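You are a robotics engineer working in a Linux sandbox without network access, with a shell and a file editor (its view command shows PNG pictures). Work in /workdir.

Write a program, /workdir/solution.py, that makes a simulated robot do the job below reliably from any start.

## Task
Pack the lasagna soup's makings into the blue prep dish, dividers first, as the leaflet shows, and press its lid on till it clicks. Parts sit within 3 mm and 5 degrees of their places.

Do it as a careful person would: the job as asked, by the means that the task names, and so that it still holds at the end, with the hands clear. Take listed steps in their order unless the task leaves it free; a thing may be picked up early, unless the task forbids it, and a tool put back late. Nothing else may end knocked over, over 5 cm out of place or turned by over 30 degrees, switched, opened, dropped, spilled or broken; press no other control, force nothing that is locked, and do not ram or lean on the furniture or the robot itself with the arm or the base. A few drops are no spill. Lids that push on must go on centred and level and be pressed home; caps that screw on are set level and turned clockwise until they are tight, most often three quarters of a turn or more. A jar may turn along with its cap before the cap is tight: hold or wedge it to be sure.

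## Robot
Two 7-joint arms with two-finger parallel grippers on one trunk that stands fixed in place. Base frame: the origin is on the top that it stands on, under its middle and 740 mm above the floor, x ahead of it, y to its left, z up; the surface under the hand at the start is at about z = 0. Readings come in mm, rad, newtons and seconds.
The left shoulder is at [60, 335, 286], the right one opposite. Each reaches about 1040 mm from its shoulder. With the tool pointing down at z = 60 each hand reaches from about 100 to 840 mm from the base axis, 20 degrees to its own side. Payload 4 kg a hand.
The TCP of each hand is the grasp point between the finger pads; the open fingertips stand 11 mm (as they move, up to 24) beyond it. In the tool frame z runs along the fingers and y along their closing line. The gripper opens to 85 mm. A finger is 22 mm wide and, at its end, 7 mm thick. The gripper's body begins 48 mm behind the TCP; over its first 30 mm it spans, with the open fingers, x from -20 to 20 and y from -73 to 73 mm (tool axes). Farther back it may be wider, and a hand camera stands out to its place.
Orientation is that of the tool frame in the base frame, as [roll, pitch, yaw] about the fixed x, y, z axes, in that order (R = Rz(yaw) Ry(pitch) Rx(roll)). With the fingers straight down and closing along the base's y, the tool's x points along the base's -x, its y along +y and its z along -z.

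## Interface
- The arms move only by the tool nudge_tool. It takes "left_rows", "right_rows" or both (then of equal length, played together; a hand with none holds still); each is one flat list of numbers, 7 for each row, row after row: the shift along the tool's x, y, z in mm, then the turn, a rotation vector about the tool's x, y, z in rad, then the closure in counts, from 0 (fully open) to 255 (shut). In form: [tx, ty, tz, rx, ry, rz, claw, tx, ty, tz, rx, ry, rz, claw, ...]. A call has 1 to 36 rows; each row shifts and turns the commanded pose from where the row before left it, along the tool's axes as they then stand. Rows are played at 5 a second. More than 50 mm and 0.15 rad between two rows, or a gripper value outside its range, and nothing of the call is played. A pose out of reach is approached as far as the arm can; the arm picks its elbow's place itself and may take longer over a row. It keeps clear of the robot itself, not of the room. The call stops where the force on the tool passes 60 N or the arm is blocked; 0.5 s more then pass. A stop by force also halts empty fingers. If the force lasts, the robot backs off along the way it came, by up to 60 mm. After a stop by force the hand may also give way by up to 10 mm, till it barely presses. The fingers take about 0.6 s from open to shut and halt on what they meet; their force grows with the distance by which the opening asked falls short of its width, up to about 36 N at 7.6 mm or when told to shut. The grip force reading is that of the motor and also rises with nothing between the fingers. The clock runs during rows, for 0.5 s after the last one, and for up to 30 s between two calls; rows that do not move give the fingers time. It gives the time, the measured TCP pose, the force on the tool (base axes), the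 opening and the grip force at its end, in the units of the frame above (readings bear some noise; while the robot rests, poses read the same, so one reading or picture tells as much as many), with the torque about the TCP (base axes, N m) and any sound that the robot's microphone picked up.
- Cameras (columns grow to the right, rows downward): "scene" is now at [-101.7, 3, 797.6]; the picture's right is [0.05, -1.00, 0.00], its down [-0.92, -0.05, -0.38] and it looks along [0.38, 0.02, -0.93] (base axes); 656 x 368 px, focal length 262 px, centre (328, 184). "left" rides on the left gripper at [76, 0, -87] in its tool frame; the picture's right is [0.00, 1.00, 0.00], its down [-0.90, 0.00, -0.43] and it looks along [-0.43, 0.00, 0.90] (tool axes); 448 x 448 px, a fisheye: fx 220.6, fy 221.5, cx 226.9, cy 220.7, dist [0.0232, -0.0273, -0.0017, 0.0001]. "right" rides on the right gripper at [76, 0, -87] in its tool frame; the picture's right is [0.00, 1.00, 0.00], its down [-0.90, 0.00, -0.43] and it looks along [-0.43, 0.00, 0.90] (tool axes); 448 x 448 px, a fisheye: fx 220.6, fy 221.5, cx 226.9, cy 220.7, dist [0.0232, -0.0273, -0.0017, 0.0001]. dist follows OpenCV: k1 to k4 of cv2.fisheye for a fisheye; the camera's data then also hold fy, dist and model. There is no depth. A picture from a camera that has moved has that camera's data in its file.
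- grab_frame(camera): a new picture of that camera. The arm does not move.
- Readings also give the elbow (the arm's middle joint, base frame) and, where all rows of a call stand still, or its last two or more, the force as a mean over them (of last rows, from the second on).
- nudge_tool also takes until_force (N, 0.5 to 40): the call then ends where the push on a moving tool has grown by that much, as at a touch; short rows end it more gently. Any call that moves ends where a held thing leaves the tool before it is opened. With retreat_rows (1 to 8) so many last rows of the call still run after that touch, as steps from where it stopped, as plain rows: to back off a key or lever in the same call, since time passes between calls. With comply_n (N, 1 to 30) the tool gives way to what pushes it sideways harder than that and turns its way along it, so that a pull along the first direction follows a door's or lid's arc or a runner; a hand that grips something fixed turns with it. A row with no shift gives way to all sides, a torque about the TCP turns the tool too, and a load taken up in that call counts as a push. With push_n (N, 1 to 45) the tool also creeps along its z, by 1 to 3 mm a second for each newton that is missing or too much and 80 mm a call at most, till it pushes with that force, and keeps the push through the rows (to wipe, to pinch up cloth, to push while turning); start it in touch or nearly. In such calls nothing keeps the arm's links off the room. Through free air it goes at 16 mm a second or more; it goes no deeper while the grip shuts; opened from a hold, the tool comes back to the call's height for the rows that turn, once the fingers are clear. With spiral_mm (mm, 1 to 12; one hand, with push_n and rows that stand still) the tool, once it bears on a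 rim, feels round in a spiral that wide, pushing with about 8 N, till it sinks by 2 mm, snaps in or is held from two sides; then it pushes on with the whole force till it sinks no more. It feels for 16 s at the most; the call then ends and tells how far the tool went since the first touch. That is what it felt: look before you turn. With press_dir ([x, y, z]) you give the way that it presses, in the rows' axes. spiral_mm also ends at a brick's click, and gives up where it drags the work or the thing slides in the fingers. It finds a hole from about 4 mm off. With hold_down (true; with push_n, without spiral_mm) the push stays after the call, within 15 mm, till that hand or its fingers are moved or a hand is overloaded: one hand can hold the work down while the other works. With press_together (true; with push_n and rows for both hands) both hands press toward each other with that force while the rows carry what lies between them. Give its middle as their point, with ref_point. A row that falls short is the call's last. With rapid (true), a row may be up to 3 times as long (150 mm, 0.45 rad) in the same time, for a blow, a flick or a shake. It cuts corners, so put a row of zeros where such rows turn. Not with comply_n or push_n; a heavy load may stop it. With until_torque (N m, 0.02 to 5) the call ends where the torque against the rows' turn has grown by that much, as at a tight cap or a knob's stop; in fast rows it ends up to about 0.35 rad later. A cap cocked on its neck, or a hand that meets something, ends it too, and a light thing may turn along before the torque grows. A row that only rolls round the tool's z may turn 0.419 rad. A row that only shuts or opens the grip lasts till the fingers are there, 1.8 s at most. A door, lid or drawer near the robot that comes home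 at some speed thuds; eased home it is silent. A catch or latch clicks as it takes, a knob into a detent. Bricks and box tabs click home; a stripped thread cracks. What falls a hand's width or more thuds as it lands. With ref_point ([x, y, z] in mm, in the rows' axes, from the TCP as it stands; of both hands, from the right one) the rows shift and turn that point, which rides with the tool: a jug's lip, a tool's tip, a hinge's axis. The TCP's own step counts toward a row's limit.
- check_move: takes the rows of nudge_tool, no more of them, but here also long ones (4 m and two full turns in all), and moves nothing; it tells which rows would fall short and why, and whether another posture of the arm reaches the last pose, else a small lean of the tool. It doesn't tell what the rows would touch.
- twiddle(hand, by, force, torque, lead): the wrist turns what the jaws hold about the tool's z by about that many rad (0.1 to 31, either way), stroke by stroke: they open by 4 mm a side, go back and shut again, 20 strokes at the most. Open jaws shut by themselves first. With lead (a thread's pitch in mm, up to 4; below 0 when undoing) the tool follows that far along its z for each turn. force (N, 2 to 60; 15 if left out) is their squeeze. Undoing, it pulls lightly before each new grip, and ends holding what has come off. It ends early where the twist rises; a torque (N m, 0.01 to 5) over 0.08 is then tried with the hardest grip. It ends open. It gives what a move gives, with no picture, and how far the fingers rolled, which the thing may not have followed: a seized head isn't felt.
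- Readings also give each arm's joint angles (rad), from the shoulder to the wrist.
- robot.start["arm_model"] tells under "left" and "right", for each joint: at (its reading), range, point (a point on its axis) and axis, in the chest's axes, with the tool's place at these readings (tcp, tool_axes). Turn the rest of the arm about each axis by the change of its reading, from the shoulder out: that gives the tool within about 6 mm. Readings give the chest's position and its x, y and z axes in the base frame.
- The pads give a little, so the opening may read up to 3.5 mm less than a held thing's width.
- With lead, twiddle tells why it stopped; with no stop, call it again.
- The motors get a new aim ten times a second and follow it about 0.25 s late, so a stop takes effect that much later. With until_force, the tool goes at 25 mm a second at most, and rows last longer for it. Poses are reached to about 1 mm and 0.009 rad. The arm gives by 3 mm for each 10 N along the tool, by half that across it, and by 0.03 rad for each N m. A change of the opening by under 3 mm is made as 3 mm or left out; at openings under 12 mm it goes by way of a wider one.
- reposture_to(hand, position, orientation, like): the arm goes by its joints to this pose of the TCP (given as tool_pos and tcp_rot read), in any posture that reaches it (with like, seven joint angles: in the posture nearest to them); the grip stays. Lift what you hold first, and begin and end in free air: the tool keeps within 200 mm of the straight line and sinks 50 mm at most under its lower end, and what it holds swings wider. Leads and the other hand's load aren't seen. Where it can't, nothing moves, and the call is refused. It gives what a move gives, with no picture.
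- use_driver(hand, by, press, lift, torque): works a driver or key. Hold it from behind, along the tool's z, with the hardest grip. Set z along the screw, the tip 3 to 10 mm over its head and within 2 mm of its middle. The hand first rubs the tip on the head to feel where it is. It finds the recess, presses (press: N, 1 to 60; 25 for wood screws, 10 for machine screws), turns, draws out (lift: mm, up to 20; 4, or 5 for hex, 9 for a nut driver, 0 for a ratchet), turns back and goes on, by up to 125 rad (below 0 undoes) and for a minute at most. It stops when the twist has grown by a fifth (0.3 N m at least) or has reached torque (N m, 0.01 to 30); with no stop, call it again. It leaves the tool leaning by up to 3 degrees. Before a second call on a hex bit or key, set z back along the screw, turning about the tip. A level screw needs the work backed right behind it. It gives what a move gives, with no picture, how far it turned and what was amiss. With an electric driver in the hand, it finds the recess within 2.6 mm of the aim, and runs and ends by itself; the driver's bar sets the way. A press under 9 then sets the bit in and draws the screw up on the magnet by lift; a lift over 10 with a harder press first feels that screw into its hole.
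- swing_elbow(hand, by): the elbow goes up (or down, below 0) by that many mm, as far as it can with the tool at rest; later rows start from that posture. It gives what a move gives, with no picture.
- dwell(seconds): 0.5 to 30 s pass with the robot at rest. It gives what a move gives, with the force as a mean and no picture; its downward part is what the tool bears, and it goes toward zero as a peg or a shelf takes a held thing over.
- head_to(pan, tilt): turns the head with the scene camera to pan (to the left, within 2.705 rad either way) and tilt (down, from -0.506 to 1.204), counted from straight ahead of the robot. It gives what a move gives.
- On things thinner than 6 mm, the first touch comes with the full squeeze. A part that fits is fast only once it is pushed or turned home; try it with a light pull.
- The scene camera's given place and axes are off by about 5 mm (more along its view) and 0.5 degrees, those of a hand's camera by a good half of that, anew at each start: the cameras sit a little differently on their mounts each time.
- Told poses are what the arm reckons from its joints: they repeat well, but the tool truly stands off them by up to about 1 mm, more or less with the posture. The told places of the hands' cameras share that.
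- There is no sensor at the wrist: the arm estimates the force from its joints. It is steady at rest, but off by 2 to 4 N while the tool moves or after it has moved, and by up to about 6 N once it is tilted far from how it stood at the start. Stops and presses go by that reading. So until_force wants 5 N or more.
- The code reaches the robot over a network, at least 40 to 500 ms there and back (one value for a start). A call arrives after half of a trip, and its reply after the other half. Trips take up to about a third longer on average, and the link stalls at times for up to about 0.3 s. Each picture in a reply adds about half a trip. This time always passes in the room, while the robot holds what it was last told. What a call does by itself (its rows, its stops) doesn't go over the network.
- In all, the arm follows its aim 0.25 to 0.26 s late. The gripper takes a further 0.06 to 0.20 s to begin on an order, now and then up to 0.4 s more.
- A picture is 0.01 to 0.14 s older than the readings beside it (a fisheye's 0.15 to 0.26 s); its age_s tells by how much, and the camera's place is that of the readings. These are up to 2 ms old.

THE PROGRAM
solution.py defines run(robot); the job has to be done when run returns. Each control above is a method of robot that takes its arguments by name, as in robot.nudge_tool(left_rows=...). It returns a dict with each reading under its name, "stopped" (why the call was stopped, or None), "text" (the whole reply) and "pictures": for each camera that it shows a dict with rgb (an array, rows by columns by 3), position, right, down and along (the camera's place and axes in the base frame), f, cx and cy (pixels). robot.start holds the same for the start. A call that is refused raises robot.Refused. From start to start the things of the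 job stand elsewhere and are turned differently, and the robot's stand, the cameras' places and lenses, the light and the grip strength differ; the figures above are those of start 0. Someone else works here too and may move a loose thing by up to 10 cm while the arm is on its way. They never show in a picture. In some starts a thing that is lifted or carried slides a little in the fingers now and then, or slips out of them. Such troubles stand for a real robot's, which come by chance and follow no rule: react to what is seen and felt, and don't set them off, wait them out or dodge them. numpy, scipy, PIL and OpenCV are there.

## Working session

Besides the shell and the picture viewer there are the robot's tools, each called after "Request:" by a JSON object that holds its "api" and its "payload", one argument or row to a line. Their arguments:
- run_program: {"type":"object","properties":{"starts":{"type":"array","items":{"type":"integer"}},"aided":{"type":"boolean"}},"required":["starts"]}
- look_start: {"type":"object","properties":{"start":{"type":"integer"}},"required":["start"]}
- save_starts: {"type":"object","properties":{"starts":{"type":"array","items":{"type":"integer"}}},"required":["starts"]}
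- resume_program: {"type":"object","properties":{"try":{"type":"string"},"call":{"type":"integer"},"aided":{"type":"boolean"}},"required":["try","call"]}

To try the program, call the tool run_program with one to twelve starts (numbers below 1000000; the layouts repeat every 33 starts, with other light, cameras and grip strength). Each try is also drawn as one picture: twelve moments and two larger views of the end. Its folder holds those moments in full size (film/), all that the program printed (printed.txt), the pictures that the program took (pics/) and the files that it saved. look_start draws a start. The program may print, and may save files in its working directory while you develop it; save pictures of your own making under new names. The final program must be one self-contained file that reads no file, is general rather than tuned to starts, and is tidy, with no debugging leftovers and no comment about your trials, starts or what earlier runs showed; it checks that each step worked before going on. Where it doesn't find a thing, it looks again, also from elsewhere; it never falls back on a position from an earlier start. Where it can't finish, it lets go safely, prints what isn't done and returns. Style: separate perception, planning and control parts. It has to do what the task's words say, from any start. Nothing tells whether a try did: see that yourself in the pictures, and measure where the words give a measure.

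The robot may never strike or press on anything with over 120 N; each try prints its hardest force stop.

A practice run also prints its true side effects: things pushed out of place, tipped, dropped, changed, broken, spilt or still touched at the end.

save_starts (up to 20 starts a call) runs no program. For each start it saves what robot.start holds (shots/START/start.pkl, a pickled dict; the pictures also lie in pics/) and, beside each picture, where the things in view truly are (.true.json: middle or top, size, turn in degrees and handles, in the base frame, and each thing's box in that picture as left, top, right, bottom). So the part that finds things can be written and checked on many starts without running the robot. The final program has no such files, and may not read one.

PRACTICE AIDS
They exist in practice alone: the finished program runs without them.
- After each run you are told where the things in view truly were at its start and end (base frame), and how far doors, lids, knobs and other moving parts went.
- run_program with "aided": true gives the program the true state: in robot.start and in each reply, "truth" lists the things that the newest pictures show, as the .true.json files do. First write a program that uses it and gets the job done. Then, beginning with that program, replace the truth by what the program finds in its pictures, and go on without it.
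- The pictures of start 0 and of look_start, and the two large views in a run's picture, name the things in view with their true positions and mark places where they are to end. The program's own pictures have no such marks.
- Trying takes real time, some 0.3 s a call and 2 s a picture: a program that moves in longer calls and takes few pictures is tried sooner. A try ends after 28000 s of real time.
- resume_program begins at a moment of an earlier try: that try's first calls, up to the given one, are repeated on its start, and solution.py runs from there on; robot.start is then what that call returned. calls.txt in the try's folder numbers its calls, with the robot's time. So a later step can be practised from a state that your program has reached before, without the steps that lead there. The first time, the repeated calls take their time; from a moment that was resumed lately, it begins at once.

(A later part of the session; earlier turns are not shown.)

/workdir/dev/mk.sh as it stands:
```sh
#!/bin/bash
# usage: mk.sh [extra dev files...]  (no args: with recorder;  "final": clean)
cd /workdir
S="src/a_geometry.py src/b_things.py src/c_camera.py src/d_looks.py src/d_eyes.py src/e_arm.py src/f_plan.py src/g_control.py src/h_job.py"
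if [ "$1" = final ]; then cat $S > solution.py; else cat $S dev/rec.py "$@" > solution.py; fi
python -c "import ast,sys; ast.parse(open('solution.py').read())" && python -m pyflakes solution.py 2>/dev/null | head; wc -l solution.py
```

```bash
cd /workdir; cat src/e_arm.py src/f_plan.py src/g_control.py
```

```text
# ======================================================================================================
# Planning: the arms' kinematics
# ======================================================================================================

HANDS = ("left", "right")
TOOL_DOWN = np.diag([-1.0, 1.0, -1.0, 1.0])
WRIST = 309.5  # from the TCP back to the wrist's middle
OPEN = 85.0
TRUNK = [Rod((0, 0, 0), (5, 0, 130), 52), Rod((-10, 0, 130), (-105, 0, 760), 35), Rod((-115, -40, 805), (-115, 40, 805), 60)]


def other(hand):
    return HANDS[hand == "left"]


def tool_pose(position, yaw=0.0, pitch=0.0, roll=0.0):
    """The tool pointing down and closing across `yaw`, its camera towards -x; it leans to -x by pitch, -y by roll."""
    return pose_of(position, Z * yaw) @ pose_of(rotvec=X * roll) @ pose_of(rotvec=-Y * pitch) @ TOOL_DOWN


def turns(axis, angles):
    """Rotation matrices about one axis, for many angles."""
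    cross = np.cross(np.eye(3), axis)
    return np.eye(3) + np.sin(angles)[:, None, None] * cross + (1 - np.cos(angles))[:, None, None] * (cross @ cross)


class Arm:
    """Forward and inverse kinematics of one arm, for many postures at a time."""

    def __init__(self, model, chest):
        self.at, self.limits = np.array(model["at"]), np.array(model["range"])
        self.points = moved(chest, model["point"])
        self.axes = unit(np.array(model["axis"]) @ chest[:3, :3].T)
        self.tool = chest @ pose_of(model["tcp"], rotvec_of(np.array(model["tool_axes"]).T))
        self.shoulder = self.points[1]
        self.pedestal = Rod(self.points[0] * [1, 1, 0], self.shoulder, 52)

    def forward(self, postures):
        """The tool's poses, and each joint's point and axis."""
        postures = np.atleast_2d(postures)
        turn, shift = np.tile(np.eye(3), (len(postures), 1, 1)), np.zeros((len(postures), 3))
        points, axes = [], []
        for point, axis, angles in zip(self.points, self.axes, (postures - self.at).T):
            points.append(turn @ point + shift)
            axes.append(turn @ axis)
            turn = turn @ turns(axis, angles)
            shift = points[-1] - turn @ point
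        tools = np.tile(np.eye(4), (len(postures), 1, 1))
        tools[:, :3, :3], tools[:, :3, 3] = turn @ self.tool[:3, :3], turn @ self.tool[:3, 3] + shift
        return tools, np.stack(points, 1), np.stack(axes, 1)

    def refine(self, postures, targets, rounds=8):
        """Move the postures to the target poses, leaving the upper arm's twist as it is. Tells which arrived."""
        postures = np.array(postures, float)
        for _ in range(rounds):
            tools, points, axes = self.forward(postures)
            twist = Rotation.from_matrix(targets[:, :3, :3] @ tools[:, :3, :3].transpose(0, 2, 1)).as_rotvec()
            miss = np.hstack([(targets - tools)[:, :3, 3] / 300, twist])
            jac = np.concatenate([np.cross(axes, tools[:, None, :3, 3] - points) / 300, axes], 2)
            jac[:, 2] = 0
            step = (jac @ np.linalg.solve(jac.transpose(0, 2, 1) @ jac + 1e-4 * np.eye(6), miss[..., None]))[..., 0]
            postures += step / np.maximum(np.abs(step).max(1, keepdims=True) / 0.6, 1)
        return postures, np.linalg.norm(miss, axis=1) < 3e-3

    def solve(self, targets, twists):
        """Postures with the elbow up, for target poses and twists of the upper arm. Tells which are usable."""
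        postures = np.tile([0.0, 0.6, 0.0, 1.5, 0.0, 1.04, 0.0], (len(targets), 1))
        postures[:, 2] = twists
        _, points, _ = self.forward(postures)
        have, want = points[:, 5] - self.shoulder, targets[:, :3, 3] - WRIST * targets[:, :3, 2] - self.shoulder
        postures[:, 0] = wrap(np.arctan2(want[:, 1], want[:, 0]) - np.arctan2(have[:, 1], have[:, 0])) * self.axes[0, 2]
        tools, _, axes = self.forward(postures)
        now, then = tools[:, :3, 1], targets[:, :3, 1]
        postures[:, 6] = np.arctan2((np.cross(now, then) * axes[:, 6]).sum(1), (now * then).sum(1))
        postures, arrived = self.refine(postures, targets, 12)
        postures = wrap(postures)
        return postures, arrived & (self.play(postures) > 0)

    def play(self, postures):
        """How far the postures stay from the nearest end of a joint."""
        return np.minimum(postures - self.limits[:, 0], self.limits[:, 1] - postures).min(-1)


def fingertip(gap):
    """How far the fingertips stand beyond the TCP at an opening."""
    return np.sqrt(57.5 ** 2 - (gap / 2 - 5.5) ** 2) - 33


def hand_balls(gap):
    """Balls (x, y, z, radius) in the tool frame that cover the gripper and its camera."""
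    side, tip = gap / 2, fingertip(gap)
    half = [(x, side + 4.5, tip - 5, 6) for x in (-5, 5)] \
        + [(x, side + 6.5, tip - back, 7.5) for x in (-4, 4) for back in (16, 29)] \
        + [(0, side + 12, tip - 56, 20), (0, 50, -62, 24), (55, 26, -152, 27)]
    middle = [(0, 0, -72, 38), (0, 0, -115, 46), (80, 0, -100, 26), (52, 0, -120, 22), (-38, 0, -100, 24)]
    return np.vstack([half, np.array(half) * [1, -1, 1, 1], middle])


def links(joints):
    """The upper arm, the forearm and the wrist as (from, to, radius), given the joints' points."""
    return [(joints[..., a, :], joints[..., b, :], radius) for a, b, radius in ((1, 3, 58), (3, 5, 52), (5, 6, 48))]


def gripper_solids(gap):
    """The parts of the gripper that its own camera sees, in the tool frame."""
    side, tip = gap / 2, fingertip(gap)
    pad = np.vstack([box_points((-11, 11), (side, side + 7), (tip - 38, tip)), box_points((-9, 9), [side + 13], (tip - 38, tip - 9))])
    inner = np.vstack([box_points((-18, 18), (side + 3, side + 16), [tip - 40]), box_points((-19, 19), (5, 20), [-85])])
    outer = np.vstack([box_points((-14, 14), (side + 8, side + 33), [tip - 43]), box_points((-19, 19), (20, 72), [-85])])
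    return [Solid(points * [1, way, 1]) for points in (pad, inner, outer) for way in (1, -1)] \
        + [Solid(box_points((-30, 30), (-40, 40), (-130, -59.5)))]

# ======================================================================================================
# Planning: grips, postures and routes
# ======================================================================================================

CARRY = 135.0  # the TCP's height between things
PARKED = np.array([0.2, -0.2, 0.0, 0.65, 0.0, 1.3])  # the hand stands high over its own side
TWISTS = np.array([0.0, -0.35, 0.35, -0.8, 0.8, -1.2, 1.2])
SLOPE_DRIFT = 6.0  # per rad of slope, how far the underside of a thing moves on as it comes to lie flat
PITCHES = (0.0, -0.15, 0.15, -0.3, 0.3, -0.45, 0.45, -0.6, 0.6)


@dataclass(frozen=True)
class Handling:
    """How a shape is taken: always across its y, from above."""
    width: float  # between the pads
    opening: float  # on the way down to it
    squeeze: float  # the opening asked while it is held
    tips: float  # the fingertips' height over its underside
    offsets: tuple = (0.0,)  # where along its x it may be taken
    lowest_tips: float = 0.0  # in the dish the fingertips must stay this high, for want of room beside it
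    pitches: tuple = PITCHES  # how far the tool may lean along it
    slope: float = 0.0  # it is let go with one end lower by this angle


HANDLING = {
    "long": Handling(4, 30, 0, 26, (0, -25, 50, -50)),
    "short": Handling(4, 30, 0, 28, (30, -30, 42, -42)),
    "sausage": Handling(25, 39, 21, 17.3, lowest_tips=RIM + 1, pitches=(0.0,), slope=0.1),
    "noodles": Handling(50, 68, 44, 16, (0, -20, 20), lowest_tips=RIM - 4.5),
    "onion": Handling(54.5, 72, 50, 32),
    "spinach": Handling(54.5, 72, 50, 32),
    "lid": Handling(KNOB, 56, 0, LID_TOP + 3)}


@dataclass
class Plan:
    """One way to bring a part into the dish. `grip` is the tool's pose in the part's frame."""
    hand: str
    grip: np.ndarray
    source: np.ndarray  # the part's pose, turned as the grip needs it
    place: np.ndarray  # its pose in the dish, turned likewise
    over_source: np.ndarray  # the arm's postures at carrying height
    over_place: np.ndarray


def grips_for(part):
    """Tool poses in the part's frame, and how awkward each is."""
    handling, grips, costs = HANDLING[part.shape], [], []
    flips = (0.0, np.pi) if part.period == FULL_TURN else (0.0,)
    for offset, pitch, flip in itertools.product(handling.offsets, handling.pitches, flips):
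        tips = handling.tips + (11 * abs(np.sin(pitch)) if part.shape == "lid" else 0)
        grips.append(tool_pose((offset, 0, tips), flip, pitch) @ pose_of(-Z * fingertip(handling.width)))
        costs.append(abs(offset) / 60 + 6 * abs(pitch) + (0.4 if pitch else 0))
    return np.array(grips), np.array(costs)


def release_pose(part, goal, grip):
    """Where the tool lets a part go: with the part on its place, or as near over it as the fingers get."""
    handling = HANDLING[part.shape]
    tool = goal @ pose_of(-X * SLOPE_DRIFT * handling.slope, -Y * handling.slope) @ grip
    lean = abs(tool[2, 0])
    lowest_tips = DIVIDER_TOP - 4 if part.period == ROUND and lean > 0.1 else handling.lowest_tips
    tips = (tool @ [0, 0, fingertip(handling.width), 1])[2] - 11 * lean
    return shifted(tool, Z * max(lowest_tips - tips, 0))


def ready_pose(part, target, grip):
    """The tool straight over `target`, with the part just clear of the dish's rim."""
    underside = moved(target @ inverse(grip), part.solids[0].points)[:, 2].min()
    return shifted(target, Z * (RIM + 7 - underside))


def threading(part, target, grip):
    """Tool poses that lead a divider into its grooves: one corner dips in, feels for its wall, and the other follows."""
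    goal, way = target @ inverse(grip), np.sign(grip[0, 3]) or 1.0
    hinge, tilt = pose_of((way * part.size[0] / 2, 0, 11)), way * 16 / part.size[0]
    steps = ((-2.5, RIM + 4, tilt), (-2.5, RIM - 11, tilt), (2.5, RIM - 11, tilt), (1.2, RIM - 15, 0), (0.8, FLOOR - 2, 0))
    return [goal @ pose_of((way * along, 0, height - FLOOR)) @ hinge @ pose_of(rotvec=Y * pitch) @ inverse(hinge) @ grip
            for along, height, pitch in steps]


def load_balls(part, grip):
    """Balls in the tool frame along the edges of a held part."""
    length, width, height = part.size
    xs, ys = (np.linspace(-side / 2, side / 2, int(side // 40) + 2) for side in (length, width))
    points = moved(inverse(grip), box_points(xs, ys, (4, height - 4)))
    return np.column_stack([points, np.full(len(points), 4.0)])


class Planner:
    """Finds postures and routes that keep clear of the robot, the table and all that is known to stand on it."""

    def __init__(self, arms, kit, posture_of):
        self.arms, self.kit, self.posture_of = arms, kit, posture_of

    def parked(self, hand):
        return np.append(PARKED, np.clip(self.posture_of(hand)[6], -2.6, 2.6))

    def clearance(self, hand, postures, balls, idle=None, ignore=()):
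        """For each posture, the room left around the arm and `balls`; `idle` is the other arm's posture."""
        arm = self.arms[hand]
        tools, joints, _ = arm.forward(postures)
        spots = [(a + s * (b - a), r) for a, b, r in links(joints) for s in (0.25, 0.5, 0.75, 1.0)]
        centres = np.concatenate([np.stack([c for c, _ in spots], 1),
                                  balls[:, :3] @ tools[:, :3, :3].transpose(0, 2, 1) + tools[:, None, :3, 3]], 1)
        radii = np.concatenate([[r for _, r in spots], balls[:, 3]])
        room = centres[..., 2] + 4

        idle_tool, idle_joints, _ = self.arms[other(hand)].forward(self.posture_of(other(hand)) if idle is None else idle)
        rods = [Rod(*link) for link in links(idle_joints[0])] + [Rod(idle_joints[0, 6], idle_tool[0, :3, 3], 100)]
        for rod in (*rods, self.arms[other(hand)].pedestal, *TRUNK):
            room = np.minimum(room, rod.gaps(centres) - 6)
        room[:, 4:] = np.minimum(room[:, 4:], arm.pedestal.gaps(centres[:, 4:]) - 6)

        for thing in self.kit.known(ignore):
            near = np.linalg.norm(centres - thing.pose[:3, 3], axis=-1) < np.linalg.norm(thing.size) + 130
            for body in thing.bodies():
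                room[near] = np.minimum(room[near], body.gaps(centres[near]) - (12 if thing is self.kit.leaflet else 0))
        if self.kit.leaflet.pose is not None:  # a wall may stand right behind it
            room[:, 3:] = np.minimum(room[:, 3:], 115 - moved(inverse(self.kit.leaflet.pose), centres[:, 3:])[..., 1])
        return (room - radii).min(1)

    def postures_for(self, hand, poses, balls, ignore=(), heights=None):
        """Postures over each pose (poses by twists) from which the tool can go straight down to it, and their costs."""
        arm, lows = self.arms[hand], np.repeat(poses, len(TWISTS), 0)
        highs = lows.copy()
        highs[:, 2, 3] = np.maximum(CARRY, lows[:, 2, 3]) if heights is None else heights
        high, usable = arm.solve(highs, np.tile(TWISTS, len(poses)))
        costs = np.full(len(lows), np.inf)
        if usable.any():
            low, arrived = arm.refine(high[usable], lows[usable])
            room, play = np.inf, np.inf
            for postures in (high[usable], (high[usable] + low) / 2, low):
                room = np.minimum(room, self.clearance(hand, postures, balls, self.parked(other(hand)), ignore))
                play = np.minimum(play, np.minimum(arm.play(postures), postures[:, 3] - 0.2))
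            cost = 0.6 * np.abs(low[:, 2]) + 8 * np.maximum(0.22 - play, 0) + 0.1 * np.maximum(20 - room, 0)
            costs[usable] = np.where(arrived & (room > -1) & (play > 0.05), cost, np.inf)
        return high.reshape(len(poses), -1, 7), costs.reshape(len(poses), -1)

    def effort(self, hand, postures):
        """The cost of bringing an arm to postures, and the other one out of its way."""
        return 0.15 * (np.abs(postures - self.posture_of(hand)).max(-1)
                       + np.abs(self.parked(other(hand)) - self.posture_of(other(hand))).max())

    def stands(self, poses, costs=0.0, hands=HANDS, balls=None):
        """Yield (hand, index of the pose, posture) to bring a hand to any of the poses, the best first."""
        options = []
        for hand in hands:
            postures, cost = self.postures_for(hand, poses, hand_balls(OPEN) if balls is None else balls,
                                               heights=np.repeat(poses[:, 2, 3], len(TWISTS)))
            cost = cost + self.effort(hand, postures) + np.reshape(costs, (-1, 1))
            options += [(cost[i, k], hand, i, postures[i, k]) for i, k in enumerate(cost.argmin(1))]
        for cost, *option in sorted(options, key=lambda option: option[0]):
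            if np.isfinite(cost):
                yield option

    def plans(self, part):
        """Yield ways to bring a part from where it lies to its place, the best first."""
        handling, (grips, awkward) = HANDLING[part.shape], grips_for(part)
        places = [part.place @ flat_pose(0, 0, 0, a) for a in np.arange(0, 6, part.period or HALF_TURN)]
        sources = [part.pose @ flat_pose(0, 0, 0, a) for a in np.arange(0, 6, part.period or np.pi / 6)]
        picks = np.array([source @ grip for grip in grips for source in sources])
        puts = np.array([release_pose(part, self.kit.dish.pose @ place, grip) for grip in grips for place in places])
        in_dish = [thing for thing in self.kit.things if thing.packed or thing in (self.kit.dish, part)]
        options = []
        for hand in HANDS:
            first, first_cost = self.postures_for(hand, picks, hand_balls(handling.opening), [part])
            last, last_cost = self.postures_for(hand, puts, hand_balls(handling.width + 4), in_dish)
            first, last = (q.reshape(len(grips), -1, 7) for q in (first, last))
            costs = awkward[:, None, None] + last_cost.reshape(len(grips), 1, -1) \
                + (first_cost.reshape(len(grips), -1) + self.effort(hand, first))[:, :, None] \
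                + 0.15 * np.abs(first[:, :, None] - last[:, None]).max(-1)
            for g, s in itertools.product(range(len(grips)), range(len(sources))):
                table = costs[g, s * len(TWISTS):(s + 1) * len(TWISTS)]
                i, k = np.unravel_index(table.argmin(), table.shape)
                options.append((table[i, k], Plan(hand, grips[g], sources[s], places[k // len(TWISTS)],
                                                  first[g, s * len(TWISTS) + i], last[g, k])))
        for cost, plan in sorted(options, key=lambda option: option[0]):
            if np.isfinite(cost):
                yield plan

    def routes(self, hand, goal, balls, ignore=()):
        """Yield lists of postures that lead the arm to `goal` with room to spare, the shortest first."""
        arm, start = self.arms[hand], self.posture_of(hand)
        needed = min(15.0, self.clearance(hand, np.array([start, goal]), balls, ignore=ignore).min() - 2)
        lifts = [np.array([0, -up, 0, fold, 0, up - fold, 0]) for up, fold in
                 ((0.12, 0), (0.25, 0), (0.3, 0.25), (0.45, 0), (0.5, 0.4), (0.7, 0.3), (0.35, -0.35), (0.6, -0.6))]
        ways = [[], [np.append(start[:6], goal[6])], [np.append(goal[:6], start[6])]]
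        for lift in lifts:
            ways += [[(start + goal) / 2 + lift], [start + lift], [goal + lift], [start + lift, goal + lift]]
        ways = [np.array([start, *way, goal]) for way in ways]
        for way in sorted(ways, key=lambda way: np.abs(np.diff(way, axis=0)).max(1).sum() + 0.3 * len(way)):
            path = np.vstack([np.linspace(a, b, int(np.abs(b - a).max() / 0.04) + 2) for a, b in zip(way, way[1:])])
            if arm.play(way[1:]).min() > 0.03 and self.clearance(hand, path, balls, ignore=ignore).min() >= needed:
                yield [stop for a, b in zip(way, way[1:]) for stop in self.legs(arm, a, b)]

    def legs(self, arm, start, end):
        """Split a joint move into legs on which the tool strays little from the straight line."""
        tcp = arm.forward(np.linspace(start, end, 12))[0][:, :3, 3]
        if segment_gaps(tcp, tcp, tcp[0], tcp[-1]).max() < 130 and tcp[:, 2].min() > min(tcp[0, 2], tcp[-1, 2]) - 30:
            return [end]
        return self.legs(arm, start, (start + end) / 2) + self.legs(arm, (start + end) / 2, end)

# ======================================================================================================
# Control
# ======================================================================================================

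TOUCH, FIRM = 10.0, 16.0  # newtons


class Setback(Exception):
    """A step did not work out, but another try may."""


class Unfinished(Exception):
    """The job cannot go on."""


class Body:
    """Drives the robot and keeps its latest readings."""

    def __init__(self, robot):
        self.robot, self.readings, self.heard = robot, robot.start, []
        chest = pose_of(robot.start["chest position"], rotvec_of(np.array(robot.start["chest axes"]).T))
        self.arms = {hand: Arm(robot.start["arm_model"][hand], chest) for hand in HANDS}
        self.aim = {hand: self.tool(hand) for hand in HANDS}
        self.opening = {hand: min(self.gap(hand), OPEN) for hand in HANDS}

    def tool(self, hand):
        turn = Rotation.from_euler("xyz", self.readings[f"{hand}_tcp_rot"]).as_rotvec()
        return pose_of(self.readings[f"{hand}_tool_pos"], turn)

    def posture(self, hand):
        return np.array(self.readings[f"{hand}_joint angles"])

    def gap(self, hand):
        return self.readings[f"{hand}_finger_gap"]

    def picture(self, camera):
        return self.robot.grab_frame(camera=camera)["pictures"][camera]

    def note(self, readings):
        """Keep a call's readings; tells whether the call ran to its end."""
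        self.readings = readings
        if readings.get("heard"):
            self.heard.append(str(readings["heard"]))
        return not readings["stopped"] and not any("out of reach" in key for key in readings)

    def turn_head(self, pan, tilt):
        self.note(self.robot.head_to(pan=pan, tilt=tilt))

    def rows(self, hand, target, step):
        """Rows along the straight line from the commanded pose to the target, and one to come to rest."""
        start, claw = self.aim[hand], 255 - 3 * self.opening[hand]
        shift, turn = (target - start)[:3, 3], rotvec_of(inverse(start) @ target)
        count = int(np.clip(np.ceil(max(np.linalg.norm(shift) / step, np.linalg.norm(turn) / 0.1)), 1, 35))
        rows = [[*(start[:3, :3] @ rotation(turn * k / count)).T @ shift / count, *turn / count, claw]
                for k in range(count)] + [[0, 0, 0, 0, 0, 0, claw]]
        return {f"{hand}_rows": [float(value) for row in rows for value in row]}

    def can_reach(self, hand, target):
        return not any("fall short" in key for key in self.robot.check_move(**self.rows(hand, target, 10)))

    def line(self, hand, target, step=20.0, **options):
        """Move the tool straight to a pose; tells whether it got there."""
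        done = self.note(self.robot.nudge_tool(**self.rows(hand, target, step), **options))
        distance, angle = apart(self.tool(hand), target)
        pressed = np.linalg.norm(self.readings[f"{hand}_contact_force"]) > 6
        self.aim[hand] = target if done and (pressed or distance < 1.6 and angle < 0.015) else self.tool(hand)
        return done

    def feel(self, hand, target, force=TOUCH):
        """Move towards a pose till something is touched. The force is only estimated, so a touch has to repeat."""
        last = None
        for _ in range(5):
            if self.line(hand, target, 5.0, until_force=force):
                return True
            if last is not None and apart(self.tool(hand), last)[0] < 2:
                break
            last = self.tool(hand)
        return False

    def rise(self, hand, height):
        if self.aim[hand][2, 3] < height - 1:
            self.line(hand, at_height(self.aim[hand], height), 14.0)

    def grip(self, hand, opening):
        if opening != self.opening[hand]:
            self.opening[hand] = opening
            self.note(self.robot.nudge_tool(**{f"{hand}_rows": [0, 0, 0, 0, 0, 0, float(255 - 3 * opening)] * 2}))

    def swing(self, hand, posture):
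        """Go to a posture by the joints; False where the robot refuses."""
        pose = self.arms[hand].forward(posture)[0][0]
        try:
            done = self.note(self.robot.reposture_to(
                hand=hand, position=pose[:3, 3].tolist(), like=posture.tolist(),
                orientation=Rotation.from_matrix(pose[:3, :3]).as_euler("xyz").tolist()))
        except self.robot.Refused:
            return False
        self.aim[hand] = pose if done else self.tool(hand)
        if not done:
            raise Setback(f"the {hand} arm was stopped on its way")
        return True

    def settle(self):
        self.note(self.robot.dwell(seconds=0.5))
```

```bash
cd /workdir; cat src/h_job.py dev/rec.py dev/goon.py dev/state.py
```

```text
# ======================================================================================================
# The job
# ======================================================================================================

TRIES = 6
LOOKOUTS = [(330, 230), (330, -230), (150, 400), (150, 60), (200, -400), (520, 400), (520, -400), (560, 0), (720, 100)]
WELL_PLACED = (2.0, np.radians(3.0))


@dataclass
class Load:
    """A part in a hand. `grip` is the tool's pose in the part's frame, `source` where the part was taken."""
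    part: Thing
    hand: str
    grip: np.ndarray
    source: np.ndarray


class Job:
    def __init__(self, robot):
        self.kit, self.body = Kit(), Body(robot)
        self.planner = Planner(self.body.arms, self.kit, self.body.posture)
        self.eyes = Eyes(self.body, self.kit, robot.start["pictures"])
        self.load = None

    def do(self):
        self.survey()
        self.insist(self.inspect_dish, self.kit.dish)
        for part in self.kit.parts:
            self.insist(self.pack, part)
        self.insist(self.check_contents, self.kit.dish)
        self.insist(self.close, self.kit.lid)

    def insist(self, step, thing):
        """Repeat a step till it works."""
        for _ in range(TRIES):
            try:
                return step(thing)
            except Setback as setback:
                print(f"{thing.name}: {setback}")
                self.let_go()
        raise Unfinished(f"too many setbacks with the {thing.name}")

    # ---- Getting about

    def balls(self, hand):
        """Balls that cover a hand and its load, and the things that are then no obstacles."""
        balls = hand_balls(min(self.body.gap(hand), OPEN))
        if self.load is None or self.load.hand != hand:
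            return balls, []
        return np.vstack([balls, load_balls(self.load.part, self.load.grip)]), [self.load.part]

    def travel(self, hand, posture):
        """Bring an arm to a posture by the first route that the robot accepts; False where there is none."""
        for refusals in range(4):
            if np.abs(posture - self.body.posture(hand)).max() < 0.01:
                return True
            route = next(itertools.islice(self.planner.routes(hand, posture, *self.balls(hand)), refusals, None), None)
            if route is None:
                break
            if all(self.body.swing(hand, stop) for stop in route):
                return True
        return False

    def park(self, hand):
        parked = self.planner.parked(hand)
        if np.abs(parked - self.body.posture(hand))[[1, 3, 5]].max() > 0.1:
            self.body.rise(hand, CARRY)
            return self.travel(hand, parked)
        return True

    def bring(self, hand, posture):
        """Bring an arm to a posture, with the other one out of its way."""
        self.park(other(hand))
        return self.travel(hand, posture)

    def hover(self, hand, pose):
        """Bring the tool over a pose, at carrying height."""
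        over = at_height(pose, max(CARRY, pose[2, 3]))
        self.body.rise(hand, CARRY)
        distance, angle = apart(over, self.body.aim[hand])
        if distance < 25 and angle < 0.2 and self.body.line(hand, over):
            return
        in_dish = [thing for thing in self.kit.things if thing.packed or thing is self.kit.dish]
        balls, carried = self.balls(hand)
        postures, costs = self.planner.postures_for(hand, pose[None], hand_balls(self.body.gap(hand)), in_dish + carried)
        costs = costs[0] + self.planner.effort(hand, postures[0])
        if not any(self.bring(hand, postures[0, k]) for k in np.argsort(costs)[:3] if np.isfinite(costs[k])):
            raise Setback("no way there")
        self.body.line(hand, over)

    # ---- Looking

    def survey(self):
        for hand in (*HANDS, HANDS[0]):
            self.park(hand)
        self.body.turn_head(0.0, 1.05)
        self.eyes.search([thing for thing in self.kit.things if not thing.is_divider], [self.eyes.look("scene"), *self.eyes.first_views])
        if self.kit.leaflet.pose is None:
            self.eyes.search([self.kit.leaflet], [self.examine(flat_pose(330, 0), 400)])

    def examine(self, spot, height, turns=np.arange(12) * np.pi / 6, hands=HANDS):
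        """A view of a spot from above, by whichever hand gets there most easily."""
        leans = [(turn, lean) for turn in turns for lean in (0.0, -0.3, 0.3, -0.6)]
        poses = np.array([at_height(spot, 0) @ tool_pose((0, 0, 0), *lean) @ pose_of((-45, 0, -height)) for lean in leans])
        costs = [4 * abs(lean) for _, lean in leans]
        for hand, _, posture in itertools.islice(self.planner.stands(poses, costs, hands), 5):
            self.body.rise(hand, CARRY)
            if self.bring(hand, posture):
                self.body.grip(hand, OPEN)
                self.body.settle()
                return self.eyes.look(hand)
        raise Setback("no way to look there")

    def find(self, thing, last=None):
        """Look for a thing: around where it was, then all over the table."""
        spots = [(flat_pose(*spot), 330) for spot in LOOKOUTS]
        if last is not None:
            spots = [(last, 240)] + sorted(spots, key=lambda spot: apart(spot[0], last)[0])
        for spot, height in spots:
            try:
                view = self.examine(spot, height)
            except Setback:
                continue
            if self.eyes.search([thing], [view]) or self.eyes.search([thing], [view, self.eyes.look("scene")]):
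                return
        raise Unfinished(f"the {thing.name} is nowhere to be seen")

    def inspect_dish(self, dish):
        """Measure the dish and learn which way round it stands; gives the view of it."""
        for _ in range(3):
            if dish.pose is None:
                self.find(dish)
            before = dish.pose
            view = self.examine(before, 160, np.arange(4) * np.pi / 2)
            if not self.eyes.follow(dish, view):
                self.find(dish, before)
            elif apart(dish.pose, dish.nearest_alike(before, dish.pose))[0] < 40 and self.eyes.orient(dish, view):
                return view
        raise Setback("it cannot be made out")

    # ---- Taking and putting

    def fetch(self, part):
        """Take a part and lift it; gives the plan that it was taken by."""
        if part.pose is None or part.lost:
            self.find(part, part.pose)
        for _ in range(4):
            plan, before = self.approach(part), part.pose
            view = self.eyes.look(plan.hand)
            if not (self.eyes.follow(part, view) and self.eyes.orient(part, view)):
                self.find(part, before)
                continue
            source = part.nearest_alike(part.pose, plan.source)
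            distance, angle = apart(source, plan.source)
            if distance < 20 and angle < 0.2 and self.take(part, plan, source):
                return plan
        raise Setback("it does not stay where it was seen")

    def approach(self, part):
        """Bring a hand over a part, by the best plan that the robot can follow."""
        for plan in itertools.islice(self.planner.plans(part), 14):
            self.body.rise(plan.hand, CARRY)
            if self.bring(plan.hand, plan.over_source):
                self.body.grip(plan.hand, HANDLING[part.shape].width + 5 if part.packed else HANDLING[part.shape].opening)
                if self.body.can_reach(plan.hand, plan.source @ plan.grip):
                    self.body.settle()
                    return plan
        raise Setback("no hand gets to it")

    def take(self, part, plan, source):
        """Go down to a part, make sure that it is between the fingers, grip and lift it. False if it has moved."""
        body, hand, handling = self.body, plan.hand, HANDLING[part.shape]
        target = source @ plan.grip
        body.line(hand, at_height(target, body.aim[hand][2, 3]))
        arrived = body.feel(hand, target)
        seen = self.eyes.measure(part, self.eyes.look(hand), source) if arrived else None
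        if seen is None or apart(seen, source)[0] > 5:
            body.rise(hand, CARRY)
            return False
        part.pose = source = at_height(seen, source[2, 3])
        if apart(source @ plan.grip, body.tool(hand))[0] > 1:
            body.line(hand, source @ plan.grip)
        body.grip(hand, handling.squeeze)
        part.packed = False
        self.load = Load(part, hand, plan.grip, source)
        self.check_grip()
        body.rise(hand, CARRY)
        self.check_grip()
        return True

    def holds(self):
        """Whether the load is still in the fingers. If not, it is noted as lost under the hand."""
        load, handling = self.load, HANDLING[self.load.part.shape]
        if max(handling.squeeze + 1.5, handling.width - 5) < self.body.gap(load.hand) < handling.width + 4:
            return True
        self.load, load.part.lost = None, True
        load.part.pose = flat_pose(*self.body.tool(load.hand)[:2, 3], load.part.rest)
        self.body.grip(load.hand, min(self.body.gap(load.hand) + 6, OPEN))
        return False

    def check_grip(self):
        if not self.holds():
            raise Setback("it is not in the fingers")

    def line_up(self, plan):
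        """Bring the load just over its place, going by pictures of it and of the dish; gives where to let it go."""
        body, load, dish = self.body, self.load, self.kit.dish
        for _ in range(7):
            body.settle()
            self.check_grip()
            view = self.eyes.look(load.hand)
            grip = self.eyes.measure_grip(load.part, view, load.grip)
            if grip is None:
                raise Setback("it has shifted in the fingers")
            load.grip, before = grip, dish.pose
            if not self.eyes.follow(dish, view, load) and not self.eyes.search([dish], [view, self.eyes.look("scene")]):
                dish.pose = before
                raise Setback("the dish is not to be seen")
            target = release_pose(load.part, dish.pose @ plan.place, grip)
            near = ready_pose(load.part, target, grip)
            distance, angle = apart(near, body.tool(load.hand))
            if distance < 2.0 and angle < 0.015:
                return target
            if apart(at_height(near, 0), at_height(body.tool(load.hand), 0))[0] > 12 or angle > 0.1:
                self.hover(load.hand, target)
            else:
                body.line(load.hand, at_height(near, body.aim[load.hand][2, 3]))
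                if not body.feel(load.hand, near):
                    raise Setback("something is in the way over the dish")
        raise Setback("it does not come to lie over its place")

    def lower(self, plan, beyond):
        """Lower the load to where it is let go, and feel `beyond` that for the dish."""
        body, hand = self.body, self.load.hand
        for _ in range(3):
            target = self.line_up(plan)
            near = at_height(target, body.aim[hand][2, 3])
            body.line(hand, near)
            body.feel(hand, shifted(target, -Z * beyond))
            if body.tool(hand)[2, 3] < target[2, 3] + 3.5:
                return
            print(f"{self.load.part.name}: caught {body.tool(hand)[2, 3] - target[2, 3]:.0f} mm over its place")
            body.rise(hand, CARRY)
        raise Setback("it does not go in")

    def thread(self, plan):
        """Slide the held divider down its grooves to the dish's floor."""
        body, load = self.body, self.load
        for _ in range(4):
            target = self.line_up(plan)
            *steps, last = threading(load.part, target, load.grip)
            if all(body.feel(load.hand, step) for step in steps):
                body.feel(load.hand, last, FIRM)
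            self.check_grip()
            if body.tool(load.hand)[2, 3] < target[2, 3] + 2.5:
                return
            print(f"{load.part.name}: caught {body.tool(load.hand)[2, 3] - target[2, 3]:.0f} mm over its place")
            self.square(plan)
        raise Setback("it does not go in")

    def square(self, plan):
        """Press the held divider's lower edge on the dish's rim, so that it sits level in the fingers again."""
        body, load, dish = self.body, self.load, self.kit.dish
        on_rim = dish.pose @ pose_of((0, 77.5, RIM - FLOOR) if load.part.shape == "long" else (77.5, 0, RIM - FLOOR)) @ plan.place
        body.rise(load.hand, CARRY + 15)
        body.line(load.hand, at_height(on_rim @ load.grip, CARRY + 15))
        if not body.feel(load.hand, shifted(on_rim @ load.grip, -Z * 9), FIRM):
            load.grip = inverse(on_rim) @ body.tool(load.hand)
        body.line(load.hand, shifted(body.aim[load.hand], Z * 9))

    def release(self):
        load, self.load = self.load, None
        load.part.pose = self.body.tool(load.hand) @ inverse(load.grip)
        handling = HANDLING[load.part.shape]
        self.body.grip(load.hand, self.body.gap(load.hand) + (4 if handling.width > 10 else 12))
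        self.body.rise(load.hand, CARRY)

    def carry(self, part):
        """Take a part and bring it over the dish."""
        plan = self.fetch(part)
        if not self.travel(plan.hand, plan.over_place):
            self.hover(plan.hand, release_pose(part, self.kit.dish.pose @ plan.place, plan.grip))
        return plan

    def pack(self, part):
        plan = self.carry(part)
        if part.is_divider:
            self.thread(plan)
        else:
            self.lower(plan, 0.0 if HANDLING[part.shape].lowest_tips else 2.0)
        self.release()
        part.pose, part.packed = self.kit.goal(part), True
        self.body.grip(plan.hand, OPEN)
        self.check_place(part, self.eyes.look(plan.hand))

    def misplacement(self, part, view):
        """How far a packed part lies from its place, as a distance and an angle; None if it isn't seen there."""
        if part is not self.kit.lid and not self.eyes.follow(self.kit.dish, view):
            return None
        seen = self.eyes.measure_in_dish(part, view)
        if seen is None:
            return None
        goal = self.kit.goal(part)
        part.pose = part.nearest_alike(seen, goal)
        return apart(at_height(part.pose, goal[2, 3]), goal)

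    def check_place(self, part, view):
        miss = self.misplacement(part, view)
        if miss is None or miss[0] > 2 or miss[1] > 0.05:
            print(part.name, "placed", miss and np.round(miss, 2))

    def check_contents(self, dish):
        view = self.inspect_dish(dish)
        for part in self.kit.parts:
            self.check_place(part, view)

    def close(self, lid):
        """Set the lid on and press it till it clicks."""
        body, plan = self.body, self.carry(lid)
        self.lower(plan, 0.0)
        body.heard.clear()
        for force in (40.0, 40.0):
            body.line(plan.hand, shifted(body.aim[plan.hand], -Z * 40), 2.0, until_force=force)
            if body.heard:
                break
        self.release()
        lid.pose, lid.packed = self.kit.goal(lid), True
        body.grip(plan.hand, OPEN)
        self.check_place(lid, self.eyes.look(plan.hand))

    def let_go(self):
        """Put back what is held and bring the hands up."""
        body, load = self.body, self.load
        body.settle()
        if load is not None and self.holds():
            target = load.source @ load.grip
            try:
                self.hover(load.hand, target)
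            except Setback:
                target = at_height(body.aim[load.hand], target[2, 3])
            body.feel(load.hand, shifted(target, -Z))
            self.release()
            load.part.pose = load.source
        for hand in HANDS:
            body.rise(hand, CARRY)

    def withdraw(self):
        self.let_go()
        for hand in HANDS:
            self.body.rise(hand, CARRY + 60)


def run(robot):
    job = Job(robot)
    try:
        job.do()
    except (Unfinished, Setback, robot.Refused) as trouble:
        left = [thing.name for thing in (*job.kit.parts, job.kit.lid) if not thing.packed]
        print(f"Not finished: {trouble}. Not in place: {', '.join(left)}.")
    else:
        print("All is packed and the lid is on.")
    job.withdraw()

# ---------------- development recorder
import pickle,time,traceback
np.set_printoptions(precision=2,suppress=True,linewidth=170)
NAMES={'divider holder':'divider holder','prep dish':'prep dish','leaflet':'leaflet','long divider':'long divider','short divider':'short divider','first sausage':'browned sausage','second sausage':'browned sausage','noodle bundle':'lasagna noodle bundle','onion tub':'onion tub','spinach tub':'spinach tub','lid':'dish lid'}
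class Rec:
    def __init__(s,robot): s._r=robot; s.start=robot.start; s.Refused=robot.Refused; s.calls=[]; s.events=[]; s.truth=robot.start.get('truth',[]); s.pics=[]; s.all={}; s.job=None
    def __getattr__(s,n):
        f=getattr(s._r,n)
        def g(**kw):
            try: r=f(**kw)
            except s.Refused as e: print('   refused',n,str(e)[:100]); s.calls.append((n,kw,{'refused':str(e)})); raise
            if 'truth' in r: s.truth=r['truth']
            s.calls.append((n,kw,{k:v for k,v in r.items() if k not in('pictures','text')}))
            if r.get('heard') and r['heard']!='snap': print('   heard',r['heard'],'call',len(s.calls))
            for k in r:
                if 'out of reach' in k or 'fall short' in k: print('  ',k,str(r[k])[:160])
            if n=='grab_frame':
                p=dict(r['pictures'][kw['camera']]); p['png']=cv2.imencode('.png',p.pop('rgb'))[1]
                J=s.job
                s.pics.append(dict(camera=kw['camera'],pic=p,truth=r.get('truth'),call=len(s.calls),readings={k:v for k,v in J.body.readings.items() if k not in('pictures','text','truth','arm_model')},
                    kit={t.name:(None if t.pose is None else t.pose.copy(),t.packed) for t in J.kit.things},load=None if J.load is None else (J.load.part.name,J.load.hand,J.load.grip.copy())))
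            return r
        return g
    def dump(s):
        pickle.dump(dict(start=s.start,calls=s.calls,pics=s.pics,events=s.events),open('rec.pkl','wb'))
def true_poses(truth,thing):
    return [(flat_pose(t['centre'][0],t['centre'][1],t['centre'][2]-thing.size[2]/2,np.radians(t['yaw'])),t) for t in truth or [] if t['name']==NAMES[thing.name]]
_run=run
_init=Job.__init__
def run(robot):
    global REC
    REC=Rec(robot)
    def init(self,r): REC.job=self; _init(self,r)
    Job.__init__=init
    t0=time.process_time()
    try: _run(REC)
    except Exception: traceback.print_exc(); print(traceback.format_exc()[-900:])
    finally:
        verdict(); print('cpu',round(time.process_time()-t0),'pics',len(REC.pics)); REC.dump()
def _log(name):
    f=getattr(Eyes,name)
    def g(self,thing,view,*a,**k):
        r=f(self,thing,view,*a,**k)
        REC.events.append(dict(kind=name,name=getattr(thing,'name',None),pic=len(REC.pics)-1,args=[x for x in a if isinstance(x,np.ndarray)],result=r,pose=None if getattr(thing,'pose',None) is None else thing.pose.copy()))
        if r is None or r is False: print('   eyes',name,getattr(thing,'name',''),'->',r,'pic',len(REC.pics)-1)
        return r
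    setattr(Eyes,name,g)
for _n in('search','follow','orient','measure','measure_in_dish','measure_grip'): _log(_n)
def verdict():
    T=REC.truth; kit=Kit(); D=true_poses(T,kit.dish)
    if not D: return
    out=[]
    for t in (*kit.parts,kit.lid):
        tr=true_poses(T,t)
        if not tr: out.append(t.shape+' ?'); continue
        q,x=min(((inverse(D[0][0]@t.place)@q,x) for q,x in tr),key=lambda a:np.linalg.norm(a[0][:3,3]))
        out.append(f"{t.shape[:4]}({q[0,3]:.1f},{q[1,3]:.1f},{x['foot_top_z'][0]-t.place[2,3]:.0f}|{np.degrees(wrap(yaw_of(q),t.period)) if t.period else 0:.0f},{x['tilt']})")
    print('TRUE',*out)
_insist=Job.insist
def insist(self,step,thing):
    try: return _insist(self,step,thing)
    except Unfinished as e:
        print('SKIP',e); self.let_go()
        if thing.is_divider: raise
Job.insist=insist
TRIES=3
"""usage: state.py RUN CALL -> prints python source that restores a Job at that moment (dev only)"""
from pv import *
import base64,zlib
run,call=sys.argv[1],int(sys.argv[2]); R=rec(run)
p=[p for p in R['pics'] if p['call']<=call+1][-1]
st={k:v for k,v in R['start'].items() if k not in('pictures','truth','text')}
for n,kw,r in R['calls'][:call]:
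    if 'left_tool_pos' in r: st.update({k:v for k,v in r.items() if k!='truth'})
opening={}
for n,kw,r in R['calls'][:call]:
    for h in HANDS:
        if n=='nudge_tool' and h+'_rows' in kw: opening[h]=(255-kw[h+'_rows'][-1])/3
S=dict(start=st,kit=p['kit'],load=p['load'],mounts=mounts(run)[0],opening=opening)
print(f"STATE=pickle.loads(__import__('zlib').decompress(__import__('base64').b64decode({base64.b64encode(zlib.compress(pickle.dumps(S)))!r})))")
print('''
def restore(robot):
    global REC
    REC=Rec(robot); REC.start=STATE['start']; J=Job.__new__(Job); REC.job=J
    J.kit,J.body=Kit(),Body(REC); J.planner=Planner(J.body.arms,J.kit,J.body.posture); J.body.opening.update(STATE['opening'])
    J.eyes=E=Eyes.__new__(Eyes); E.body,E.kit,E.mounts,E.first_views,E.refuted=J.body,J.kit,STATE['mounts'],[],[]
    by={t.name:t for t in J.kit.things}
    for n,(pose,packed) in STATE['kit'].items(): by[n].pose,by[n].packed=pose,packed
    J.kit.dish.sided=True; l=STATE['load']; J.load=l and Load(by[l[0]],l[1],l[2],by[l[0]].pose)
    return J
def tell(name,J):
    D=[t for t in REC.truth if t['name']=='prep dish']; out=[]
    for t in REC.truth:
        if name in t['name']: out.append(f"{moved(inverse(flat_pose(*D[0]['centre'][:2],0,np.radians(D[0]['yaw']))),t['centre']).round(1) if D else t['centre']} yaw {t['yaw']-(D[0]['yaw'] if D else 0):.0f} tilt {t['tilt']}")
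    return ' '.join(out)
''')
```

```bash
cd /workdir; dev/mk.sh dev/goon.py; ls runs | tail -30 | tr '\n' ' '; cat dev/pv.py dev/ds.py dev/s16.py dev/x11.py
```

```text
1761 solution.py
021_start0 022_start132 022_start33 022_start66 022_start99 023_start66 023_start8 023_start99 024_start100 024_start101 024_start102 024_start103 024_start104 024_start105 025_start0 026_start0 027_start0 028_start105 029_start1 029_start11 029_start13 029_start14 029_start15 029_start2 029_start3 029_start4 029_start5 029_start6 029_start7 029_start9 from data import *
import time
loadsrc(globals(),'a_geometry','b_things','c_camera','d_looks','e_arm')
np.set_printoptions(precision=2,suppress=True,linewidth=200)
a=0.445; M0=np.eye(4); M0[:3,:3]=np.column_stack([[0,1,0],[-np.cos(a),0,-np.sin(a)],[-np.sin(a),0,np.cos(a)]]); M0[:3,3]=[76.3,0,-87.3]
RUNS=['018_start0','018_start8']+[f'024_start{s}' for s in range(100,106)]
def toolof(r,h): return pose_of(r[h+'_tool_pos'],Rotation.from_euler('xyz',r[h+'_tcp_rot']).as_rotvec())
def armsof(st):
    chest=pose_of(st['chest position'],rotvec_of(np.array(st['chest axes']).T)); return {h:Arm(st['arm_model'][h],chest) for h in HANDS}
def parts(arms,r,cam):
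    out=list(TRUNK[:1])+([] if cam=='scene' else TRUNK[1:])
    for h in HANDS:
        t,j,_=arms[h].forward(np.array(r[h+'_joint angles'])); out+=[arms[h].pedestal]
        if h==cam: out+=[s.at(toolof(r,h)) for s in gripper_solids(r[h+'_finger_gap'])]
        else: out+=[Rod(*l) for l in links(j[0])]+[Rod(j[0,6],t[0,:3,3],50)]
    return out
def truths(T,thing):
    return [(flat_pose(t['centre'][0],t['centre'][1],t['centre'][2]-thing.size[2]/2,np.radians(t['yaw'])),t) for t in T or [] if t['name']==NAMES[thing.name]]
loadsrc(globals(),'d_eyes')
_M={}
def mounts(run):
    R=rec(run)
    if run not in _M: _M[run]={h:measure_mount(R['start']['pictures'][h],R['start'][h+'_finger_gap']) for h in HANDS},armsof(R['start'])
    return _M[run]
def getview(run,i):
    R=rec(run); p=R['pics'][i]; h=p['camera']; r=p['readings']; mo,arms=mounts(run)
    if h=='scene': return View(getpic(p),None,parts(arms,r,h))
    T=toolof(r,h); return View(getpic(p),T@mo[h],parts(arms,r,h),T)
def overlay(v,outline,pose,bl=(),f=4,reach=2,crop=True,gain=1.):
    im=up(255*(v.rgb*gain/255).clip(0,1)**.8,f).clip(0,255).astype(np.uint8).copy(); U=[]
    for st in outline(moved(inverse(pose),v.eye)):
        ok=v.sees(moved(pose,st.points),bl)
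        if not ok.any(): continue
        st=kept(st,ok); fo,n,w=find_edges(v,pose,st,reach); uv=v.project(moved(pose,st.points)); U.append(uv)
        for a,b,k in zip(uv,fo,w):
            cv2.circle(im,tuple(np.int32((a+.5)*f-.5)),1,(255,0,0),-1)
            if k>0: cv2.circle(im,tuple(np.int32((b+.5)*f-.5)),1,(0,255,0),-1)
    if crop and U:
        U=np.vstack(U); lo=np.maximum((U.min(0)-8)*f,0).astype(int); hi=((U.max(0)+8)*f).astype(int); im=im[lo[1]:hi[1],lo[0]:hi[0]]
    return im
def loadbodies(run,i,kit):
    p=rec(run)['pics'][i]
    if not p['load']: return []
    t=[t for t in kit.things if t.name==p['load'][0]][0]; return t.bodies(toolof(p['readings'],p['load'][1])@inverse(p['load'][2]))
from s9 import *
from s13 import runs
def replay(pre,kinds,shapes=None):
    """yield run,event,pic,eyes,kit,thing,view,load with the kit as it stood at the picture"""
    for run in runs(pre):
        R=rec(run); b=B(run); kit=Kit(); eyes=None; by={t.name:t for t in kit.things}
        for e in R['events']:
            t=by.get(e['name'])
            if t is None or e['kind'] not in kinds or (shapes and t.shape not in shapes): continue
            if eyes is None: eyes=Eyes(b,kit,R['start']['pictures'])
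            p=R['pics'][e['pic']]; b.readings=p['readings']
            for n,(pose,packed) in p['kit'].items(): by[n].pose,by[n].packed=pose,packed
            for f in R['events']:
                if f is e: break
                if f['pic']==e['pic'] and f['kind']=='follow' and f['name']=='prep dish': kit.note(kit.dish,f['pose'])
            load=p['load'] and NS(part=by[p['load'][0]],hand=p['load'][1],grip=p['load'][2])
            yield run,e,p,eyes,kit,t,eyes.view(p['camera'],getpic(p)),load
def true_near(p,t,ref):
    tr=truths(p['truth'],t)
    if not tr: return None,None
    q,T=min(tr,key=lambda x:apart(x[0],ref)[0]); return t.nearest_alike(q,ref),T
from ds import *
loadsrc(globals(),'f_plan')
pre=sys.argv[1]; E={}
for run,e,p,eyes,kit,t,v,load in replay(pre,['measure','measure_grip','measure_in_dish'],sys.argv[2:]):
    k=e['kind']; tag=f"{run[-7:]} {e['pic']} {k} {t.name}"
    if k=='measure_grip':
        if ('g',run,t.name,p['kit'][t.name][0].tobytes()) not in E.setdefault('_',{}): E['_']['g',run,t.name,p['kit'][t.name][0].tobytes()]=load.grip
        g=eyes.measure_grip(t,v,E['_']['g',run,t.name,p['kit'][t.name][0].tobytes()]); est=None if g is None else v.tool@inverse(g)
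    elif k=='measure': est=eyes.measure(t,v,e['args'][0])
    else: est=eyes.measure_in_dish(t,v)
    ref=est if est is not None else t.pose
    q,T=true_near(p,t,ref)
    if q is None: continue
    if est is None: print('NONE',tag,'true off',round(apart(q,ref)[0]),T['tilt']); continue
    d=moved(inverse(est),T['centre'])-[0,0,t.size[2]/2]; tilt=np.degrees(np.arccos(min(est[2,2],1)))
    if np.abs(d[:2]).max()>2.3 or abs(d[2])>2.5: print('off',tag,d.round(1),'tilt',round(tilt),T['tilt'])
    E.setdefault((k,t.name[:12]),[]).append(d*[np.sign(moved(inverse(est),v.eye)[0]),1,1])
E.pop('_',0)
for k,a in sorted(E.items()): print(*k,len(a),'mean',np.mean(a,0).round(1),'sd',np.std(a,0).round(1))
def run(robot):
    J=restore(robot); b=J.body; L=J.load; h=L.hand; dish=J.kit.dish; part=L.part; half=part.size[0]/2
    from types import SimpleNamespace as NS
    place=min([part.place@flat_pose(0,0,0,a) for a in (0,np.pi)],key=lambda p:apart(dish.pose@p@L.grip,b.tool(h))[1])
    for ex,ey in TRIALS:
        J.line_up(NS(place=place)); goal=dish.pose@place@pose_of((ex,ey,0)); D0=dish.pose; out=[]
        def at(x,z,tilt): return goal@pose_of((half+x,0,z-FLOOR),Y*-tilt*-1)@pose_of((-half,0,0))@L.grip
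        for x,z,t in PATH:
            b.line(h,at(x,z,t),3.0); J.eyes.look(h); out.append(f"{np.round((inverse(at(x,z,t))@b.tool(h))[:3,3],1)} F{(goal[:3,:3].T@b.readings[h+'_contact_force']).round()[[0,2]]} t{tell(part.name,J)[-2:]}")
        v=J.eyes.look(h); J.eyes.follow(dish,v,L)
        print((ex,ey),*out[1:],'dish',(inverse(D0@place)@dish.pose@place)[:2,3].round(1),np.degrees(yaw_of(inverse(D0)@dish.pose)).round(1))
        b.line(h,shifted(b.aim[h],Z*28),10)
        if not out[-1].endswith(' 0'):
            s=goal@pose_of((0,77.5,RIM-FLOOR+8))@L.grip; b.line(h,s); b.line(h,shifted(s,-Z*20),3,until_force=15); b.line(h,s); b.line(h,goal@pose_of((0,0,RIM-FLOOR+8))@L.grip)
    REC.dump()
```

Request:
{"api": "run_program", "payload": {
  "starts": [16],
  "aided": true
}}

```text
start 16: the program ran to its end; ended at 376 s after 221 calls; force stops 0; side effects: none; picture: runs/030_start16/film.png
truly, at the start (base frame, mm): prep dish middle [300.0, 157.0, 29.0], turned 166.0 degrees; long divider middle [171.0, -115.0, 30.0], turned -91.0 degrees; short divider middle [123.0, -115.0, 30.0], turned -91.0 degrees; browned sausage middle [408.0, 423.0, 19.0], turned -67.0 degrees; browned sausage middle [455.0, 440.0, 19.0], turned -72.0 degrees; lasagna noodle bundle middle [-1.0, 169.0, 13.0], turned 84.0 degrees; onion tub middle [120.0, 175.0, 21.0], turned 153.0 degrees; spinach tub middle [283.0, 316.0, 21.0], turned -52.0 degrees; dish lid middle [299.0, -184.0, 17.0], turned 89.0 degrees; leaflet middle [603.0, 92.0, 133.0], turned -89.0 degrees; oblong plate middle [431.0, 432.0, 6.0], turned -70.0 degrees; divider holder middle [147.0, -115.0, 10.0], turned -91.0 degrees
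truly, at the end (base frame, mm): prep dish middle [299.0, 157.0, 29.0], turned 166.0 degrees; long divider middle [300.0, 157.0, 30.0], turned 166.0 degrees; short divider middle [270.0, 164.0, 30.0], turned -104.0 degrees; browned sausage middle [323.0, 95.0, 20.0], turned 166.0 degrees; browned sausage middle [329.0, 127.0, 20.0], turned 166.0 degrees; lasagna noodle bundle middle [347.0, 185.0, 19.0], turned -13.0 degrees; onion tub middle [225.0, 137.0, 27.0], turned 124.0 degrees; spinach tub middle [242.0, 210.0, 27.0], turned -81.0 degrees; dish lid middle [300.0, 157.0, 68.0], turned 166.0 degrees; leaflet middle [603.0, 92.0, 133.0], turned -89.0 degrees; oblong plate middle [431.0, 432.0, 6.0], turned -70.0 degrees; divider holder middle [147.0, -115.0, 10.0], turned -91.0 degrees
second sausage placed [3.12 0.  ]
second sausage placed [2.78 0.  ]
noodle bundle placed [2.29 0.  ]
All is packed and the lid is on.
TRUE long(-1.0,-0.2,0|0,0) shor(0.2,0.2,0|0,1) saus(-0.3,0.4,0|0,0) saus(1.6,-0.1,0|0,0) nood(-1.8,-0.8,0|1,0) onio(-0.2,-1.2,0|0,0) spin(0.3,0.2,0|0,0) lid(-1.0,-0.2,1|0,0)
cpu 18 pics 43
```

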